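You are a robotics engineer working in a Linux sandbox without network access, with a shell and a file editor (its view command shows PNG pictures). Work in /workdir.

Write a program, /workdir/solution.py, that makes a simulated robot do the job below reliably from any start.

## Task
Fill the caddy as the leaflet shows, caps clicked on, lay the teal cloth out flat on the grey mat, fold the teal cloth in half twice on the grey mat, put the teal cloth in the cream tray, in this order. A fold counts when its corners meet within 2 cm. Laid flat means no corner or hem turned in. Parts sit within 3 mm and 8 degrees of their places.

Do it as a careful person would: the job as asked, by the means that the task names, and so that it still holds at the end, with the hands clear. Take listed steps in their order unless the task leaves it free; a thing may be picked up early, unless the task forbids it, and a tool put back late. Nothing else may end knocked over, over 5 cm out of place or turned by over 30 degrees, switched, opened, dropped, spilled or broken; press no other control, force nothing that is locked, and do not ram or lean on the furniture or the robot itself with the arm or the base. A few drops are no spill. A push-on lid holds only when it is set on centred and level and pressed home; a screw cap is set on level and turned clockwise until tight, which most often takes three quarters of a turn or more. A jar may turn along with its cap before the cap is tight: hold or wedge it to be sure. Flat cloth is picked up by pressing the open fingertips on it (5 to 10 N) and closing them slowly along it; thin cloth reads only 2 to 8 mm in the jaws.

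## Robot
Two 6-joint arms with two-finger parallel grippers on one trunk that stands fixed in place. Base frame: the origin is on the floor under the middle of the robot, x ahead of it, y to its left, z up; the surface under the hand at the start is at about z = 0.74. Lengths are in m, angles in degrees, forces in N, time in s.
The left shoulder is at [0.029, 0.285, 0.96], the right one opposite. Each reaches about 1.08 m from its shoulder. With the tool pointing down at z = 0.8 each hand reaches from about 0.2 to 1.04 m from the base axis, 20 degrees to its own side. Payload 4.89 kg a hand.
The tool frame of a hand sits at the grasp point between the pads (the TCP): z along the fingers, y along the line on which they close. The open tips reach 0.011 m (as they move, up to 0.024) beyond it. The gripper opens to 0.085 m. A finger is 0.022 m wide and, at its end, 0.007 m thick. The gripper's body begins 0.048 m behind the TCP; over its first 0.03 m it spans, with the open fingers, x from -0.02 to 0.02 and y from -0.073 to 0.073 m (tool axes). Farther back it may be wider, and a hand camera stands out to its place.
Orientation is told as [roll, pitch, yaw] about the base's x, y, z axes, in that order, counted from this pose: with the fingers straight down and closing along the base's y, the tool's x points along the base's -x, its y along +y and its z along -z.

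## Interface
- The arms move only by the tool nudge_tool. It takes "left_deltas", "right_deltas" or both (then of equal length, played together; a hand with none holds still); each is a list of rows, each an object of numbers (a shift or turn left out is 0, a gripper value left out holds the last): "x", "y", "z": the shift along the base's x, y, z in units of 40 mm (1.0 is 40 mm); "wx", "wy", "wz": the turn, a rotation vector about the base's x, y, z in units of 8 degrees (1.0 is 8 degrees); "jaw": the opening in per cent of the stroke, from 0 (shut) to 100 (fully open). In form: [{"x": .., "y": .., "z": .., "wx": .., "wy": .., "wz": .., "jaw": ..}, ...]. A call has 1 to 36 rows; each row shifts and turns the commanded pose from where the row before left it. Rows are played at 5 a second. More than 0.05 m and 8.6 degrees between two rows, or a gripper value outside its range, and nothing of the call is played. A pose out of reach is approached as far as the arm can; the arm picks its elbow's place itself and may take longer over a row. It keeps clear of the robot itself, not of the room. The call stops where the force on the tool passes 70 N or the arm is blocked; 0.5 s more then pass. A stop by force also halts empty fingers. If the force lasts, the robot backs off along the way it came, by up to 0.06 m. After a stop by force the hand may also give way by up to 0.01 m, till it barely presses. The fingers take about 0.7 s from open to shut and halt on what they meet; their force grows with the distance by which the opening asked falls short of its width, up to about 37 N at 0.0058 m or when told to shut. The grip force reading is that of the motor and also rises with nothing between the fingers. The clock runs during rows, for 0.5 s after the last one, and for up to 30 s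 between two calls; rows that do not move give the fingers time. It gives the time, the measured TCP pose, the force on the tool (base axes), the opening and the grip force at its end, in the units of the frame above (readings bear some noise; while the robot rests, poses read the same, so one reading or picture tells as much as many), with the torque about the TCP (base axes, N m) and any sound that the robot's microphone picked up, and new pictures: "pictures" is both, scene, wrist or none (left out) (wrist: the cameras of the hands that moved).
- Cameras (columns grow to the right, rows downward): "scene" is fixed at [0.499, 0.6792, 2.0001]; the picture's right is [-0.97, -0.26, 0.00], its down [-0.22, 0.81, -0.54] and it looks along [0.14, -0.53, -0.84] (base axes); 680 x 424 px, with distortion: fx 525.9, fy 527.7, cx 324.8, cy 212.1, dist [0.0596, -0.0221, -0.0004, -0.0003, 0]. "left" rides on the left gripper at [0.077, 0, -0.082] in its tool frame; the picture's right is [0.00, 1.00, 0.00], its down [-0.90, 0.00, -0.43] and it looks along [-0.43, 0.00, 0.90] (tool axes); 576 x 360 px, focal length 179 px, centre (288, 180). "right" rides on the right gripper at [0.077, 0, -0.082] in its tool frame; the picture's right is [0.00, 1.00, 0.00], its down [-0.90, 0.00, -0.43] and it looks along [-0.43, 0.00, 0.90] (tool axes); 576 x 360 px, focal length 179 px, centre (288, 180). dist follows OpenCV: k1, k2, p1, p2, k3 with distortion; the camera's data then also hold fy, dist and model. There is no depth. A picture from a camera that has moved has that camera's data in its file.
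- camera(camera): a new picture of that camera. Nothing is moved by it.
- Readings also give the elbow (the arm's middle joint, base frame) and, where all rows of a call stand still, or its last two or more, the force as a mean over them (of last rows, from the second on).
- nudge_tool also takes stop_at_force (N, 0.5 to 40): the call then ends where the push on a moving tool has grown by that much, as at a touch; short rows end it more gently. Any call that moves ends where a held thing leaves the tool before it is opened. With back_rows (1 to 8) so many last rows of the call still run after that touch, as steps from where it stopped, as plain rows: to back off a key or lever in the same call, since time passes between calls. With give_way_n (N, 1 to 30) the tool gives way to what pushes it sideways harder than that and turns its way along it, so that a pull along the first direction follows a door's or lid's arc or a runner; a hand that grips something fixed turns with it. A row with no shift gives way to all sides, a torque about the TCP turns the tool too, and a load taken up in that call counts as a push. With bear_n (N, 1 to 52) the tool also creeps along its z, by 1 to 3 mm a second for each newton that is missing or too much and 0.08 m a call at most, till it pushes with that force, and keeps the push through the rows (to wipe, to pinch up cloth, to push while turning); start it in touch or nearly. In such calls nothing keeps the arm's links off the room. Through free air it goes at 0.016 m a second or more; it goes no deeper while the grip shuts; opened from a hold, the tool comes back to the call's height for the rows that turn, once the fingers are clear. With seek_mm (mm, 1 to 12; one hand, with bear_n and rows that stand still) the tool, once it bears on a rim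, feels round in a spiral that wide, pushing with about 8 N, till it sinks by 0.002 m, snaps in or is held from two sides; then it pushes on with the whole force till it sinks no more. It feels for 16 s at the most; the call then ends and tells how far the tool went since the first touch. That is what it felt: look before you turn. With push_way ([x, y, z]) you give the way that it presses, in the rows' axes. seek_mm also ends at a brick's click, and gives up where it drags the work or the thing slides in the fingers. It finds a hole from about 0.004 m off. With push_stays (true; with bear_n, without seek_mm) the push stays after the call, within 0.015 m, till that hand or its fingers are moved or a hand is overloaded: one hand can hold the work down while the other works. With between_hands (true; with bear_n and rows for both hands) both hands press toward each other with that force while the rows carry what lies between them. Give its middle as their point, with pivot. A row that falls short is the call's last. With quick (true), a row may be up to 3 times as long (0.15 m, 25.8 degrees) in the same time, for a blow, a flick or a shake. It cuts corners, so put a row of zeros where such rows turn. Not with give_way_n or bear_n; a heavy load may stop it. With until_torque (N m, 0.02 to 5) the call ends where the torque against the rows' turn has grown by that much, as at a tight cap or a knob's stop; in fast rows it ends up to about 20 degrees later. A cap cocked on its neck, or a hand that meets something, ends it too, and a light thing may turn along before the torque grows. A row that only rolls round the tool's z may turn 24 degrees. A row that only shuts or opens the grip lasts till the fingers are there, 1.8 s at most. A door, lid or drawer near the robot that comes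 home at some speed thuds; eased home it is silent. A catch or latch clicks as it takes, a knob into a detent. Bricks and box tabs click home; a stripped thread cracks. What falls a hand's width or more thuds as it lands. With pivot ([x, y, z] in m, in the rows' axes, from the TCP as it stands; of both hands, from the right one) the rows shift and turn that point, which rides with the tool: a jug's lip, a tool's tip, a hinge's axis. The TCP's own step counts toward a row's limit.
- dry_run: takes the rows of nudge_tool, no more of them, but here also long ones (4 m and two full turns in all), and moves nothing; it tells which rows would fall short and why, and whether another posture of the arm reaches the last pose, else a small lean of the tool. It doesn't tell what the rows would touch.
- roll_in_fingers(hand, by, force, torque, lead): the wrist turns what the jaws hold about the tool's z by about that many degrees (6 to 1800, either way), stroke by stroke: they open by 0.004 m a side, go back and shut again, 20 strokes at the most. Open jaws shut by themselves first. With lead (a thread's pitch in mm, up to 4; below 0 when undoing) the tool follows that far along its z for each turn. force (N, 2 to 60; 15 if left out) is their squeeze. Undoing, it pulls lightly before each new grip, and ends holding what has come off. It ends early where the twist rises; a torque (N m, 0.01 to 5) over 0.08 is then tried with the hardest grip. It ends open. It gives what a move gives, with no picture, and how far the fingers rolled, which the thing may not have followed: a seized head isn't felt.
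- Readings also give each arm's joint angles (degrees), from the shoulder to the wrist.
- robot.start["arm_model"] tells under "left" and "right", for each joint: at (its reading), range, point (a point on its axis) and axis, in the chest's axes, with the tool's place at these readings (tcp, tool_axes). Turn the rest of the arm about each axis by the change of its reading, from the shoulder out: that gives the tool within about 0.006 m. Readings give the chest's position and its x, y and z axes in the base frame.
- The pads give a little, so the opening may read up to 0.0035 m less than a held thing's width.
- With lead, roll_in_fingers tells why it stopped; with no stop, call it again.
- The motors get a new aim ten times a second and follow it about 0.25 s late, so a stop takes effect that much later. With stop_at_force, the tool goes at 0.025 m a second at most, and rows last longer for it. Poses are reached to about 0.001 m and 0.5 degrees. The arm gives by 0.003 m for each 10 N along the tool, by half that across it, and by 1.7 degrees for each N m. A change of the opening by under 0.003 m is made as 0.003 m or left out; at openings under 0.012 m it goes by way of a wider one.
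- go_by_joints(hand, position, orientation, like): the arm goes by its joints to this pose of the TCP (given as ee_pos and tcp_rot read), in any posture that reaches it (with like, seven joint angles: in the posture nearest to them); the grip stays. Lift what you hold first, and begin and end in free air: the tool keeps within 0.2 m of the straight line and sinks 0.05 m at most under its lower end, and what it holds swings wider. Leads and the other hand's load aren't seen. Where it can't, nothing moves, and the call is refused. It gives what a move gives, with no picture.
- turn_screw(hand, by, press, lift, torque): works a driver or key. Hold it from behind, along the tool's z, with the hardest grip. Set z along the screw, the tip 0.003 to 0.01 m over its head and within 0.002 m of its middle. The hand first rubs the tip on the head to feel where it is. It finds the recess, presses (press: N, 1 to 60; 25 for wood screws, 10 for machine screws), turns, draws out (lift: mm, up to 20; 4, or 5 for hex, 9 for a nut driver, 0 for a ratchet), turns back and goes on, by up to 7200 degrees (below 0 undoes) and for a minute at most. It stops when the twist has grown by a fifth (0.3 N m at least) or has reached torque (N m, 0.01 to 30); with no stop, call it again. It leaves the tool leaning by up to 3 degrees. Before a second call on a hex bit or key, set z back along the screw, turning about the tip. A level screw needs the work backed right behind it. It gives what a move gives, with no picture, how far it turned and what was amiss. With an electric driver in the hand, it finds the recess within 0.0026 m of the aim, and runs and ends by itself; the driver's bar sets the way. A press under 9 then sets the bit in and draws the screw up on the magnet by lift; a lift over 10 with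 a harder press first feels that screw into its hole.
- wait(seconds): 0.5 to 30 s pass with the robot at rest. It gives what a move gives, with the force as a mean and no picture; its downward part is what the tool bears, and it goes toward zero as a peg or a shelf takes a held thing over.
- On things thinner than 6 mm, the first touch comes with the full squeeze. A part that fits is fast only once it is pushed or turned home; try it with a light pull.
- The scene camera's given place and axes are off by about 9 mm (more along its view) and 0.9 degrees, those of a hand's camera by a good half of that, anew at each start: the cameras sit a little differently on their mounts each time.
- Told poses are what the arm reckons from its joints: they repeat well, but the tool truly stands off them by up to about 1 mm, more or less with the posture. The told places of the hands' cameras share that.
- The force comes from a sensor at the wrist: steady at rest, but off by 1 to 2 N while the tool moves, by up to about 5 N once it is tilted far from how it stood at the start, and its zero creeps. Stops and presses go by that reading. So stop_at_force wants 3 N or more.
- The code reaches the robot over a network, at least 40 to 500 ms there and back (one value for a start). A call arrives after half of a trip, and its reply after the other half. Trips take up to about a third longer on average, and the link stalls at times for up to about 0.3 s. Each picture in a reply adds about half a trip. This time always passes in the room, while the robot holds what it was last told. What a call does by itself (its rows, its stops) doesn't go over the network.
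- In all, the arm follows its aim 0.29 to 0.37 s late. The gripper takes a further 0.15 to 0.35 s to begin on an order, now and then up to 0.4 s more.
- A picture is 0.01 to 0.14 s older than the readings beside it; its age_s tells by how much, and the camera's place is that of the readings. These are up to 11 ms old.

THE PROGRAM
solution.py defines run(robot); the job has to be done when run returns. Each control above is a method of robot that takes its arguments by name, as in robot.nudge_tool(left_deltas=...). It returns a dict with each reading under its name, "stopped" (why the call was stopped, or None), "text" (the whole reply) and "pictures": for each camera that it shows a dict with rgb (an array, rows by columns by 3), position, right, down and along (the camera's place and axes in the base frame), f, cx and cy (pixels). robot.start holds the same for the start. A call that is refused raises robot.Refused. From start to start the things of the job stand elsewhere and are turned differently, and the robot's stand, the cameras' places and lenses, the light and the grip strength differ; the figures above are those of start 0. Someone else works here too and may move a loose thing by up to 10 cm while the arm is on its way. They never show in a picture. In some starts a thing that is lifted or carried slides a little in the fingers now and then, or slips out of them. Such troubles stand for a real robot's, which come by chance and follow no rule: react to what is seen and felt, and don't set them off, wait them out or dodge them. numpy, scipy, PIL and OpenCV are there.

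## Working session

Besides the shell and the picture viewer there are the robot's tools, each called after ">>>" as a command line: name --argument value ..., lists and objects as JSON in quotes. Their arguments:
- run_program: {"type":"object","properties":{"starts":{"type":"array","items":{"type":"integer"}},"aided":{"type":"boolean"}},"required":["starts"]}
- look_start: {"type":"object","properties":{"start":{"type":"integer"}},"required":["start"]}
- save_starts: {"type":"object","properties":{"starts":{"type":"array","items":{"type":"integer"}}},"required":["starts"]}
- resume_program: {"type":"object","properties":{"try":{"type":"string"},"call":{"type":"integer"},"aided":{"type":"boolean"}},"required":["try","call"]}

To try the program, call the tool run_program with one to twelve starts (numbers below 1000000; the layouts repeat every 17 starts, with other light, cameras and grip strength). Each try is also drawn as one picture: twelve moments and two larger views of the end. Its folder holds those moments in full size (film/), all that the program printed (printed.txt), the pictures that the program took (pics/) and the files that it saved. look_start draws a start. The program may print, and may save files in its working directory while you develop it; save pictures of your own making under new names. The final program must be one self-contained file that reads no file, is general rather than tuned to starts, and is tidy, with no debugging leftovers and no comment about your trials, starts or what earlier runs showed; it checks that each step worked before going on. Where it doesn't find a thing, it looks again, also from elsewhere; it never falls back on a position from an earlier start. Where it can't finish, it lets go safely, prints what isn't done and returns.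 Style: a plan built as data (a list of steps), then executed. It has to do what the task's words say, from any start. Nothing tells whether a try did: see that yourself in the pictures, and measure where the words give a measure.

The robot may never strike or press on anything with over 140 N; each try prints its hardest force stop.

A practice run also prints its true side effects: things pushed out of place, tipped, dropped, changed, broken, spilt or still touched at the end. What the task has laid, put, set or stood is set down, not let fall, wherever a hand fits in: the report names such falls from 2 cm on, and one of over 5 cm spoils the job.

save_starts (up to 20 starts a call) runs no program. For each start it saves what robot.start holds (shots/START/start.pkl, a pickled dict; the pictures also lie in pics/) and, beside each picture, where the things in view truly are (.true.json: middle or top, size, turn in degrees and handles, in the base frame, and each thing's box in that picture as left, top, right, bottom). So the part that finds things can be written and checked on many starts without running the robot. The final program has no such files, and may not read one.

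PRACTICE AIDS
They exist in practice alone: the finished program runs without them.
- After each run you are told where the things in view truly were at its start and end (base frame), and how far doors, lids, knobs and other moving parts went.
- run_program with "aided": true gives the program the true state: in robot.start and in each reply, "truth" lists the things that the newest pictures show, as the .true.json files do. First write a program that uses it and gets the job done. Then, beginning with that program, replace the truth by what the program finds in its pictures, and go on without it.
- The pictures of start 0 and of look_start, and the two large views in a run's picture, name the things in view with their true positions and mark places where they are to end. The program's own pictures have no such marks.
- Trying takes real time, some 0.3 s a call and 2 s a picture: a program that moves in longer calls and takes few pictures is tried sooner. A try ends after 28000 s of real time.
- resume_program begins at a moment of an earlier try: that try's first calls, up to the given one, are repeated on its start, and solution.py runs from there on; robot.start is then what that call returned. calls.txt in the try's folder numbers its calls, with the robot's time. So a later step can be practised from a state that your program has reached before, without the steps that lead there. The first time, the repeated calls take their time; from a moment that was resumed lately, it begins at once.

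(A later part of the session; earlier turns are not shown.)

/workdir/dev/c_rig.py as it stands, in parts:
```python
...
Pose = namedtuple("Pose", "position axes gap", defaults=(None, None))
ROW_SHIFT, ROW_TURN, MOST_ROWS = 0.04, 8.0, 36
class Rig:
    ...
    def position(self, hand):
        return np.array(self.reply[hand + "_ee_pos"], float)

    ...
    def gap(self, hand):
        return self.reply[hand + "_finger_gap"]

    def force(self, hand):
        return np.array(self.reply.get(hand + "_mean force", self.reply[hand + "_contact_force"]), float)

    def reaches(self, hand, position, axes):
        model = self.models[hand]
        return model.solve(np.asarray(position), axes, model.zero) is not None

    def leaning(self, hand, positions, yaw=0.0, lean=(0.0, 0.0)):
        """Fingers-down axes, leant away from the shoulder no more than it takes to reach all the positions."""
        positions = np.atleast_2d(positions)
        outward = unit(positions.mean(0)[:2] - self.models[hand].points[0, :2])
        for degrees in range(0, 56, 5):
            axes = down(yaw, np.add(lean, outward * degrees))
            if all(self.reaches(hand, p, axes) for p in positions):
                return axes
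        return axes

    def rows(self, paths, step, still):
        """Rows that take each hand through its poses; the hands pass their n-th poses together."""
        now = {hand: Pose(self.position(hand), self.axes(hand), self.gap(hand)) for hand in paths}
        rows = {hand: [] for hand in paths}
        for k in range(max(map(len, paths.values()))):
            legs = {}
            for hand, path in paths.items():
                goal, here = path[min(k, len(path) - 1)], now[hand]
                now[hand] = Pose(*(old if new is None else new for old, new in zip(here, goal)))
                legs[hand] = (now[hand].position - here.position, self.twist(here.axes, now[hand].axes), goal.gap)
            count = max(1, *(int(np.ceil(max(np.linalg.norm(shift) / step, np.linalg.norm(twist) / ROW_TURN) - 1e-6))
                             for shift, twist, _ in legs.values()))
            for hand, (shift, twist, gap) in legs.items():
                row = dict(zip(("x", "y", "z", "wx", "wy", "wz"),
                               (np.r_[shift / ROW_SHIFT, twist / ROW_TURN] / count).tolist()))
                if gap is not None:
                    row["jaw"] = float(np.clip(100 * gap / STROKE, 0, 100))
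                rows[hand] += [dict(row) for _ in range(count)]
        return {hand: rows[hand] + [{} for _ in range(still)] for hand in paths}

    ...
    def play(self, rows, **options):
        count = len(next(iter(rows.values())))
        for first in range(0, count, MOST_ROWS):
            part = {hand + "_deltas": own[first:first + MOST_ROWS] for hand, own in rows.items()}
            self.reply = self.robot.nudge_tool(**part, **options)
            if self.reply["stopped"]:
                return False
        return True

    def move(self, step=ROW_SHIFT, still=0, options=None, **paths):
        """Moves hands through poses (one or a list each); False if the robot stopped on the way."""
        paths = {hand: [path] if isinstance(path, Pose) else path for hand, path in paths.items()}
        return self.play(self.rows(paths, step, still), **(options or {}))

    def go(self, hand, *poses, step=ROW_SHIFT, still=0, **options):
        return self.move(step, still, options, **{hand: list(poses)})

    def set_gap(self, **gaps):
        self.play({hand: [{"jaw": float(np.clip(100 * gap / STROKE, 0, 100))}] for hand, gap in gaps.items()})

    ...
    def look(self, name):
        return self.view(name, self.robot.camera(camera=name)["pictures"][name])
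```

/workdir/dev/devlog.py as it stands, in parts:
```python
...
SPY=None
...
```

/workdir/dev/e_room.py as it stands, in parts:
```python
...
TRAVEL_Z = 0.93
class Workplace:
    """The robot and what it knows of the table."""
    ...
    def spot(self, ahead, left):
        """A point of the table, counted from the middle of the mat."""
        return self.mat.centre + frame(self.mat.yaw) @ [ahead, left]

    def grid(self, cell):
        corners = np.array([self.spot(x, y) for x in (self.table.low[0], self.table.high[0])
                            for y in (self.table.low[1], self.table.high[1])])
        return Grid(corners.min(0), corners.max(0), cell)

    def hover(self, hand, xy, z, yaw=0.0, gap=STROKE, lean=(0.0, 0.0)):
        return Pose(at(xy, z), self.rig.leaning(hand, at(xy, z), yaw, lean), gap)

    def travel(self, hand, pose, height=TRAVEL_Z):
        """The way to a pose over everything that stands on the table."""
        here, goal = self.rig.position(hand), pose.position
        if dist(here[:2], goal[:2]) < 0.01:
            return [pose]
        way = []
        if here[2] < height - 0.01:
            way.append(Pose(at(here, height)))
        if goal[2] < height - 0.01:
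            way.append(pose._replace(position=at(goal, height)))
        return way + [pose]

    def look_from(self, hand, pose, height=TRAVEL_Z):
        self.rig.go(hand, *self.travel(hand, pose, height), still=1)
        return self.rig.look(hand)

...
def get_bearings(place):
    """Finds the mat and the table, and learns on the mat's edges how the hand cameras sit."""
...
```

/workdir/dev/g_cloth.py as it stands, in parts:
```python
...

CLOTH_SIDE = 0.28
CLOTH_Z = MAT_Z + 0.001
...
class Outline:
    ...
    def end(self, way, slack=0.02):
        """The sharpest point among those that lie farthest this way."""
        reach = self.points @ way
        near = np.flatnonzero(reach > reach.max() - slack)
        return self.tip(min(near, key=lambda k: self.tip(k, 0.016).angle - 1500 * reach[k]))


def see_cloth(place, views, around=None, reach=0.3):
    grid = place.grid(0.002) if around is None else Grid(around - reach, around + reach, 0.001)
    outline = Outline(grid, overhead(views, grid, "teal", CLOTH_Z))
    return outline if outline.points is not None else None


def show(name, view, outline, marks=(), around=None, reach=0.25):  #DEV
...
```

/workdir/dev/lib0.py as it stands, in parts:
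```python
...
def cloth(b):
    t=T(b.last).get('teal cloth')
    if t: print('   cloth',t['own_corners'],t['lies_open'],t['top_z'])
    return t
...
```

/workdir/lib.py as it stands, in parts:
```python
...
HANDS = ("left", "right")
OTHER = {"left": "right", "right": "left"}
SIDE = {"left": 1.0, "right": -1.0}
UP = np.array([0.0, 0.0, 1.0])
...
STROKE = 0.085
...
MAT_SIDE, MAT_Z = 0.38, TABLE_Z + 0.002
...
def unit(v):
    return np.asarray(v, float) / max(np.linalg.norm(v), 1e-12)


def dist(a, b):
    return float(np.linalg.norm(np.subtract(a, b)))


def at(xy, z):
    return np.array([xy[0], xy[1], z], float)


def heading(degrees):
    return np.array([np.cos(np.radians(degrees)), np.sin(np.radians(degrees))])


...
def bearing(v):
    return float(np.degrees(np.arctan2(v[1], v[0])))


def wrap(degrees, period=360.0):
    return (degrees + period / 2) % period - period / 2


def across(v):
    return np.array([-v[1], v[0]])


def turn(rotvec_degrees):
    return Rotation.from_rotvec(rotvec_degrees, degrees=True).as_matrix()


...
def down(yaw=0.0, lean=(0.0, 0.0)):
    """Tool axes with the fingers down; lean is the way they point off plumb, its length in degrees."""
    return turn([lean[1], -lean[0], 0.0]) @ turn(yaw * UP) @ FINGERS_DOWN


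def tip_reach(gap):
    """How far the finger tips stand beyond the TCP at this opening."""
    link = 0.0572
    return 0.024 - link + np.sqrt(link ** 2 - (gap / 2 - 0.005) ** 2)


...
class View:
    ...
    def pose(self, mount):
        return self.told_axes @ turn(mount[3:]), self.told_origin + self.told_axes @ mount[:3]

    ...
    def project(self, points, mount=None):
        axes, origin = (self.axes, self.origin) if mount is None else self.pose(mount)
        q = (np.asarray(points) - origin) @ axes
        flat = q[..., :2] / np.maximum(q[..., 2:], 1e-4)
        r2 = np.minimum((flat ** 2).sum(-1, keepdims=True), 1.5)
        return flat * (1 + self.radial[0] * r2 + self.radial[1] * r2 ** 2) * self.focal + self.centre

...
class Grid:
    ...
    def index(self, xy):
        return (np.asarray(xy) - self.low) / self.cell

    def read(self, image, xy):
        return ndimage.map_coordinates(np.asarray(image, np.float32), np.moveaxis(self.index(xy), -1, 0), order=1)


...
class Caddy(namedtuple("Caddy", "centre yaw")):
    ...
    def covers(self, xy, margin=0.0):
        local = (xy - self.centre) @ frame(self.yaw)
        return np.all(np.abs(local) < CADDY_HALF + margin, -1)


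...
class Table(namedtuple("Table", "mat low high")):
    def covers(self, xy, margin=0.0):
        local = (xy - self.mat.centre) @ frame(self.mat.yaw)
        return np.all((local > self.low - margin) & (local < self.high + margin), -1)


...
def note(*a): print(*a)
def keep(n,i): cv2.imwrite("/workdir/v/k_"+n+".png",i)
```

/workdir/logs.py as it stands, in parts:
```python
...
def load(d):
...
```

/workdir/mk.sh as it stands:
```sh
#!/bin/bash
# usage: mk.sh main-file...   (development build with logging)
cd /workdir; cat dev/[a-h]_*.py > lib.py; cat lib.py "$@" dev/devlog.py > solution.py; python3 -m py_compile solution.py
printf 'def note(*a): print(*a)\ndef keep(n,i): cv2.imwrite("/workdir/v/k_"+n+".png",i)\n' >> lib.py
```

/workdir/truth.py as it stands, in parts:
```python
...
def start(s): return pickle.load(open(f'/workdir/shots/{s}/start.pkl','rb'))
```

```bash
cd /workdir; python3 - <<'E'
s=open('dev/c_rig.py').read()
a=s.index("    def leaning(self"); b=s.index("    def rows(self")
s=s[:a]+'''    def leaning(self, hand, positions, axes, level=False):
        """The axes, leant away from the shoulder no more than it takes to reach all the positions.

        With level, both finger tips stay equally high."""
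        positions = np.atleast_2d(positions)
        hinge = at(-across(unit(positions.mean(0)[:2] - self.models[hand].points[0, :2])), 0)
        if level:
            hinge = axes[:, 1] * np.sign(hinge @ axes[:, 1])
        for degrees in range(0, 56, 5):
            leant = turn(hinge * degrees) @ axes
            if all(self.reaches(hand, p, leant) for p in positions):
                return leant
        return self.leaning(hand, positions, axes) if level else leant

    def yaw(self, hand):
        return bearing(self.axes(hand)[:, 1]) - 90

'''+s[b:]
s=s.replace('''            if self.reply["stopped"]:
''','''            if self.reply["stopped"] or "out of reach" in self.reply["text"]:
''')
s=s.replace('''        return bearing(self.axes(hand)[:, 1]) - 90''','''        return wrap(bearing(self.axes(hand)[:, 1]) - 90)''')
open('dev/c_rig.py','w').write(s)
s=open('dev/e_room.py').read()
s=s.replace("self.rig.leaning(hand, at(xy, z), yaw, lean)","self.rig.leaning(hand, at(xy, z), down(yaw, lean))")
s=s.replace('''            way.append(Pose(at(here, height)))
        if goal[2] < height - 0.01:
            way.append(pose._replace(position=at(goal, height)))
''','''            way.append(Pose(at(here, height), self.rig.leaning(hand, at(here, height), self.rig.axes(hand))))
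        if goal[2] < height - 0.01:
            way.append(Pose(at(goal, height), self.rig.leaning(hand, at(goal, height), pose.axes), pose.gap))
''')
s=s.replace('''    def look_from(self, hand, pose, height=TRAVEL_Z):
        self.rig.go(hand, *self.travel(hand, pose, height), still=1)
''','''    def fly(self, height=TRAVEL_Z, still=0, **poses):
        return self.rig.move(still=still, **{hand: self.travel(hand, pose, height) for hand, pose in poses.items()})

    def look_from(self, hand, pose, height=TRAVEL_Z):
        self.fly(height, 1, **{hand: pose})
''')
open('dev/e_room.py','w').write(s)
s=open('dev/g_cloth.py').read()
s=s.replace("CLOTH_SIDE = 0.28","CLOTH_SIDE = 0.295")
open('dev/g_cloth.py','w').write(s)
E
cat > dev/h_handle.py <<'E'
# ---------------------------------------------------------------- handling the cloth

PINCH_GAP = 0.04
PINCH_FORCE = 8
EMPTY_GAP = 0.0005
LOW_TRAVEL_Z = 0.86
DOWNWARD = [0, 0, -1]


class Lost(Exception):
    """The cloth isn't in the fingers, or doesn't lie as it should."""


def closing_along(way, about=0.0):
    """The yaw nearest to the given one at which the fingers close along this direction."""
    return about + wrap(bearing(way) - 90 - about, 180)


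def tips_over(place, hand, xy, height, axes, gap=0.0):
    """The pose with the lowest edge of the finger tips so high over this point of the mat."""
    point = at(xy, MAT_Z + height)
    leant = axes
    for _ in range(2):
        tcp = point - tip_reach(gap) * leant[:, 2] + 0.011 * abs(leant[2, 0]) * UP
        leant = place.rig.leaning(hand, [tcp, tcp + 0.02 * UP], axes, level=height < 0.05)
    return Pose(point - tip_reach(gap) * leant[:, 2] + 0.011 * abs(leant[2, 0]) * UP, leant)


def tips_of(rig, hand):
    return rig.position(hand) + tip_reach(rig.gap(hand)) * rig.axes(hand)[:, 2] - MAT_Z * UP


def press_on(place, grips, gap, force, clear=0.006):
    """Sets the open finger tips of one or both hands on the cloth. A grip is a point and the tool's axes."""
    rig = place.rig
    low = {hand: tips_over(place, hand, xy, clear, axes, gap) for hand, (xy, axes) in grips.items()}
    place.fly(LOW_TRAVEL_Z, **{hand: Pose(pose.position + 0.03 * UP, pose.axes, gap) for hand, pose in low.items()})
    rig.move(0.015, 1, **low)
    rig.play({hand: [{}] * 5 for hand in grips}, bear_n=force, push_way=DOWNWARD)


def pinch(place, grips, gap=PINCH_GAP, clear=0.006):
    """Gathers the cloth under the finger tips and lifts it a little. Gives the hands that hold it."""
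    rig = place.rig
    press_on(place, grips, gap, PINCH_FORCE, clear)
    for _ in range(4):
        count = 2 + int(max(map(rig.gap, grips)) / 0.008)
        rows = {hand: [{"jaw": float(100 * g / STROKE)} for g in np.linspace(rig.gap(hand), 0, count + 1)[1:]] + [{}] * 2
                for hand in grips}
        if rig.play(rows, bear_n=PINCH_FORCE, push_way=DOWNWARD):
            break
    rig.move(0.008, 2, **{hand: Pose(rig.position(hand) + 0.016 * UP, gap=0.0) for hand in grips})
    note('gaps', {h: rig.gap(h) for h in grips})  #DEV
    return [hand for hand in grips if rig.gap(hand) > EMPTY_GAP]


def carry(place, step=ROW_SHIFT, still=0, **paths):
    """Moves hands that hold the cloth, and makes sure that they still do."""
    arrived = place.rig.move(step, still, **paths)
    if not arrived or any(place.rig.gap(hand) < EMPTY_GAP for hand in paths):
        raise Lost("the cloth slipped from the fingers")


def release(place, *hands, gap=0.035):
    rig = place.rig
    rig.set_gap(**{hand: gap for hand in hands})
    rig.move(0.025, **{hand: Pose(rig.position(hand) - 0.05 * rig.axes(hand)[:, 2]) for hand in hands})


def abreast(place, middle, angle, width, height, axes):
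    """Both hands side by side, facing this way, with their finger tips so far apart."""
    return {hand: tips_over(place, hand, middle + SIDE[hand] * width / 2 * heading(angle + 90), height, axes[hand])
            for hand in HANDS}


def aside(place, hand):
    return place.hover(hand, place.spot(-0.12, 0.33 * SIDE[hand]), 0.95)


def look_at_cloth(place, hand, xy, z=0.93):
    view = place.look_from(hand, place.hover(hand, xy + [0.04, 0.0], z), z)
    outline = see_cloth(place, [view], xy)
    if outline is None:
        raise Lost("the cloth isn't where it was laid")
    outline.view = view  #DEV
    return outline
E
cat > dev/i_spread.py <<'E'


# ---------------------------------------------------------------- spreading the cloth

INSET = 0.045
LANE = -0.09
DIAGONAL = 0.41


def take_tip(place, hand, tip):
    """Pinches the cloth a little way in from a point of its outline."""
    way = across(tip.inward) if VARIANT and tip.angle > 70 else tip.inward
    for extra in (0.0, 0.008):
        grip = (tip.xy + (INSET + extra) * tip.inward, down(closing_along(way, -20 * SIDE[hand])))
        if pinch(place, {hand: grip}, PINCH_GAP + 2 * extra, 0.01):
            return
    raise Lost("the cloth can't be pinched up")


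def put_down(place, hand):
    rig = place.rig
    rig.go(hand, tips_over(place, hand, tips_of(rig, hand), 0.012, down(rig.yaw(hand))), step=0.025)
    release(place, hand)


def trail(place, hand):
    """Lets the cloth hang from the hand and drags it down along the mat: its lowest corner comes to lie last."""
    rig, side, other = place.rig, SIDE[hand], OTHER[hand]
    axes = down(rig.yaw(hand))

    def over(left, height):
        return tips_over(place, hand, place.spot(LANE, 0.03 + left * side), height, axes)

    place.fly(**{other: aside(place, other)})
    carry(place, **{hand: [tips_over(place, hand, tips_of(rig, hand), 0.2, axes), over(-0.14, 0.41)]}, still=2)
    carry(place, 0.03, **{hand: [over(-0.14, 0.37), over(0.17, 0.08), over(0.22, 0.07)]})
    outline = look_at_cloth(place, other, place.spot(LANE, -0.06 * side), 0.91)
    tip = outline.end(-side * heading(place.mat.yaw + 90))
    length = dist(at(tip.xy, 0), tips_of(rig, hand))
    note('trail', round(length, 3), round(tip.angle), held(place))  #DEV
    show('trail', outline.view, outline, [tip.xy], place.spot(LANE, 0.03), .22)  #DEV
    return tip, length


def stretch(place, axes, height, most):
    """Lifts the cloth with both hands and draws them apart till it is taut. Gives the width at which it just is."""
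    rig, middle = place.rig, place.spot(-0.03, 0.0)
    width = max(0.17, min(dist(*(tips_of(rig, hand) for hand in HANDS)), most) - 0.035)
    now = sum(tips_of(rig, hand) for hand in HANDS)[:2] / 2
    poses = [abreast(place, xy, place.mat.yaw, width, h, axes) for xy, h in ((now, 0.14), (middle, height))]
    carry(place, 0.03, 2, **{hand: [pose[hand] for pose in poses] for hand in HANDS})

    def pull():
        return (rig.force("right") - rig.force("left"))[:2] @ heading(place.mat.yaw + 90) / 2

    slack = pull()
    while width < most:
        width += 0.012
        carry(place, still=3, **abreast(place, middle, place.mat.yaw, width, height, axes))
        if pull() - slack > 0.9:
            break
    note('stretch', round(width, 3), round(pull() - slack, 1), round(slack, 1))  #DEV
    return width - 0.008 - 0.004 * (pull() - slack)


def drag_down(place, axes, width, start, end, length, last_height):
    """Lays what hangs from both hands by drawing it toward the robot as they sink."""
    steps = ((start, length + 0.03), (start, length), (max(end, start - length) + 0.02, 0.05), (end, last_height))
    poses = [abreast(place, place.spot(x, 0.0), place.mat.yaw, width, h, axes) for x, h in steps]
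    carry(place, 0.025, **{hand: [pose[hand] for pose in poses] for hand in HANDS})


def take_diagonal(place, hand):
    """From one hold anywhere, goes from corner to corner till the hands hold two opposite ones."""
    for _ in range(5):
        tip, length = trail(place, hand)
        if length > DIAGONAL - INSET - 0.035:
            take_tip(place, OTHER[hand], tip)
            return
        put_down(place, hand)
        place.fly(**{hand: aside(place, hand)})
        hand = OTHER[hand]
        take_tip(place, hand, tip)
    raise Lost("the cloth doesn't hang out to its length")


def take_neighbours(place):
    """From two opposite corners, lays a triangle and moves the right hand to its point."""
    rig = place.rig
    axes = {hand: down(rig.yaw(hand)) for hand in HANDS}
    width = stretch(place, axes, 0.25, DIAGONAL - INSET)
    drag_down(place, axes, width, 0.09, -0.15, 0.21, 0.014)
    release(place, "right")
    outline = look_at_cloth(place, "right", place.spot(0.0, -0.03))
    tip = outline.end(heading(place.mat.yaw))
    show('triangle', outline.view, outline, [tip.xy], place.spot(-.02, 0), .22)  #DEV
    take_tip(place, "right", tip)
    return {hand: down(rig.yaw(hand) - 45) for hand in HANDS}


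def lay_over_edge(place, axes):
    """Lays the cloth down with its held hem beyond the table's edge, where that falls straight by its own weight."""
    rig, edge = place.rig, place.table.low[0]
    width = stretch(place, axes, 0.31, CLOTH_SIDE - 0.03)
    scenepic(place, 'hang', .95); note('held', held(place))  #DEV
    drag_down(place, axes, width, edge + 0.25, edge - 0.035, 0.26, 0.01)
    rig.set_gap(left=0.04, right=0.04)
    rig.move(0.025, **{hand: Pose(rig.position(hand) + 0.06 * UP) for hand in HANDS})
E
sed -i 's/\[a-h\]_/[a-m]_/' mk.sh
cat > dev/x_util.py <<'E'
def overview(place,name,hand='left'):
    rig=place.rig
    place.fly(**{h:aside(place,h) for h in HANDS})
    view=place.look_from(hand,place.hover(hand,place.spot(-.02,0),.98))
    o=see_cloth(place,[view],place.spot(0,0)); t=SPY.truth.get('teal cloth',{}); note(name,round(o.area,4),t.get('own_corners'),t.get('lies_open'),t.get('top_z'))
    show(name,view,o,[],place.spot(-.02,0),.22)
    place.fly(**{hand:place.hover(hand,place.spot(-.05,.2*SIDE[hand]),.95)})
    return o
def truth(): return np.array(SPY.truth['teal cloth']['own_corners'])
def held(place):
    if 'teal cloth' not in SPY.truth: return None
    c=truth()-MAT_Z*UP; out={}
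    for h in HANDS:
        if place.rig.gap(h)<.01:
            d=np.linalg.norm(c-tips_of(place.rig,h),axis=1); out[h[0]]=(int(d.argmin()),int(d.min()*1000))
    return out
def handpics(place,name):
    ims=[np.clip(place.rig.look(h).raw[90:290,188:388,::-1],0,255).astype(np.uint8) for h in HANDS]
    keep(name,np.vstack([cv2.resize(i,(400,400))[100:300] for i in ims]))
def scenepic(place,name,z=.8):
    v=place.rig.look('scene'); u,w=v.project(at(place.spot(0,0),z)).astype(int)
    keep(name,cv2.resize(np.clip(v.raw[max(w-100,0):w+100,max(u-100,0):u+100,::-1],0,255).astype(np.uint8),(400,400),interpolation=cv2.INTER_CUBIC))
def rect(o):
    (cx,cy),(a,b),ang=cv2.minAreaRect((o.points*1000).astype(np.float32))
    if a<b: a,b,ang=b,a,ang+90
    return np.array([cx,cy])/1000,a/1000,b/1000,wrap(ang,180)
def edge_at(o,p,way):
    t=np.arange(0,.2,.0005); return t[np.argmax(o.grid.read(o.mask,p+t[:,None]*way)<.5)]
def corners(o): return {(a,b):o.end(unit([a,b]),.01) for a in (1,-1) for b in (1,-1)}
E
cat > dev/x_s1.py <<'E'
def run(robot):
    global VARIANT, CLOTHLOG
    CLOTHLOG=False
    VARIANT=int(robot.start['left_ee_pos'][0]*1e4)%2; note('variant',VARIANT)
    place=Workplace(robot); rig=place.rig
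    get_bearings(place)
    o=look_at_cloth(place,'left',place.spot(-.12,.3),.95)
    ks=[k for k in range(len(o.points)) if place.table.covers(o.points[k],-.02)]
    tip=o.tip(min(ks,key=lambda k:abs(o.tip(k,.016).angle-90)+abs(o.tip(k).angle-90)))
    show('heap',o.view,o,[tip.xy],None,.15)
    take_tip(place,'left',tip)
    take_diagonal(place,'left')
    axes=take_neighbours(place)
    lay_over_edge(place,axes)
    o=overview(place,'edge'); c=corners(o)
    side=unit(c[1,1].xy-c[1,-1].xy); out=-across(side)
    grips={h:(c[1,int(SIDE[h])].xy-out*.045-side*SIDE[h]*.06,down(closing_along(side))) for h in HANDS}
    press_on(place,grips,.07,9)
    rig.move(.01,1,dict(bear_n=9,push_way=DOWNWARD),**{h:Pose(rig.position(h)+[.15,0,0]) for h in HANDS})
    o=overview(place,'laid')
E
./mk.sh dev/x_util.py dev/x_s1.py; python3 - <<'E'
import pickle
for s in range(12): print(s,int(pickle.load(open(f'/workdir/shots/{s}/start.pkl','rb'))['left_ee_pos'][0]*1e4)%2,end='; ')
E
```

```text
0 0; 1 0; 2 0; 3 0; 4 0; 5 0; 6 0; 7 0; 8 0; 9 0; 10 1; 11 0; 
```

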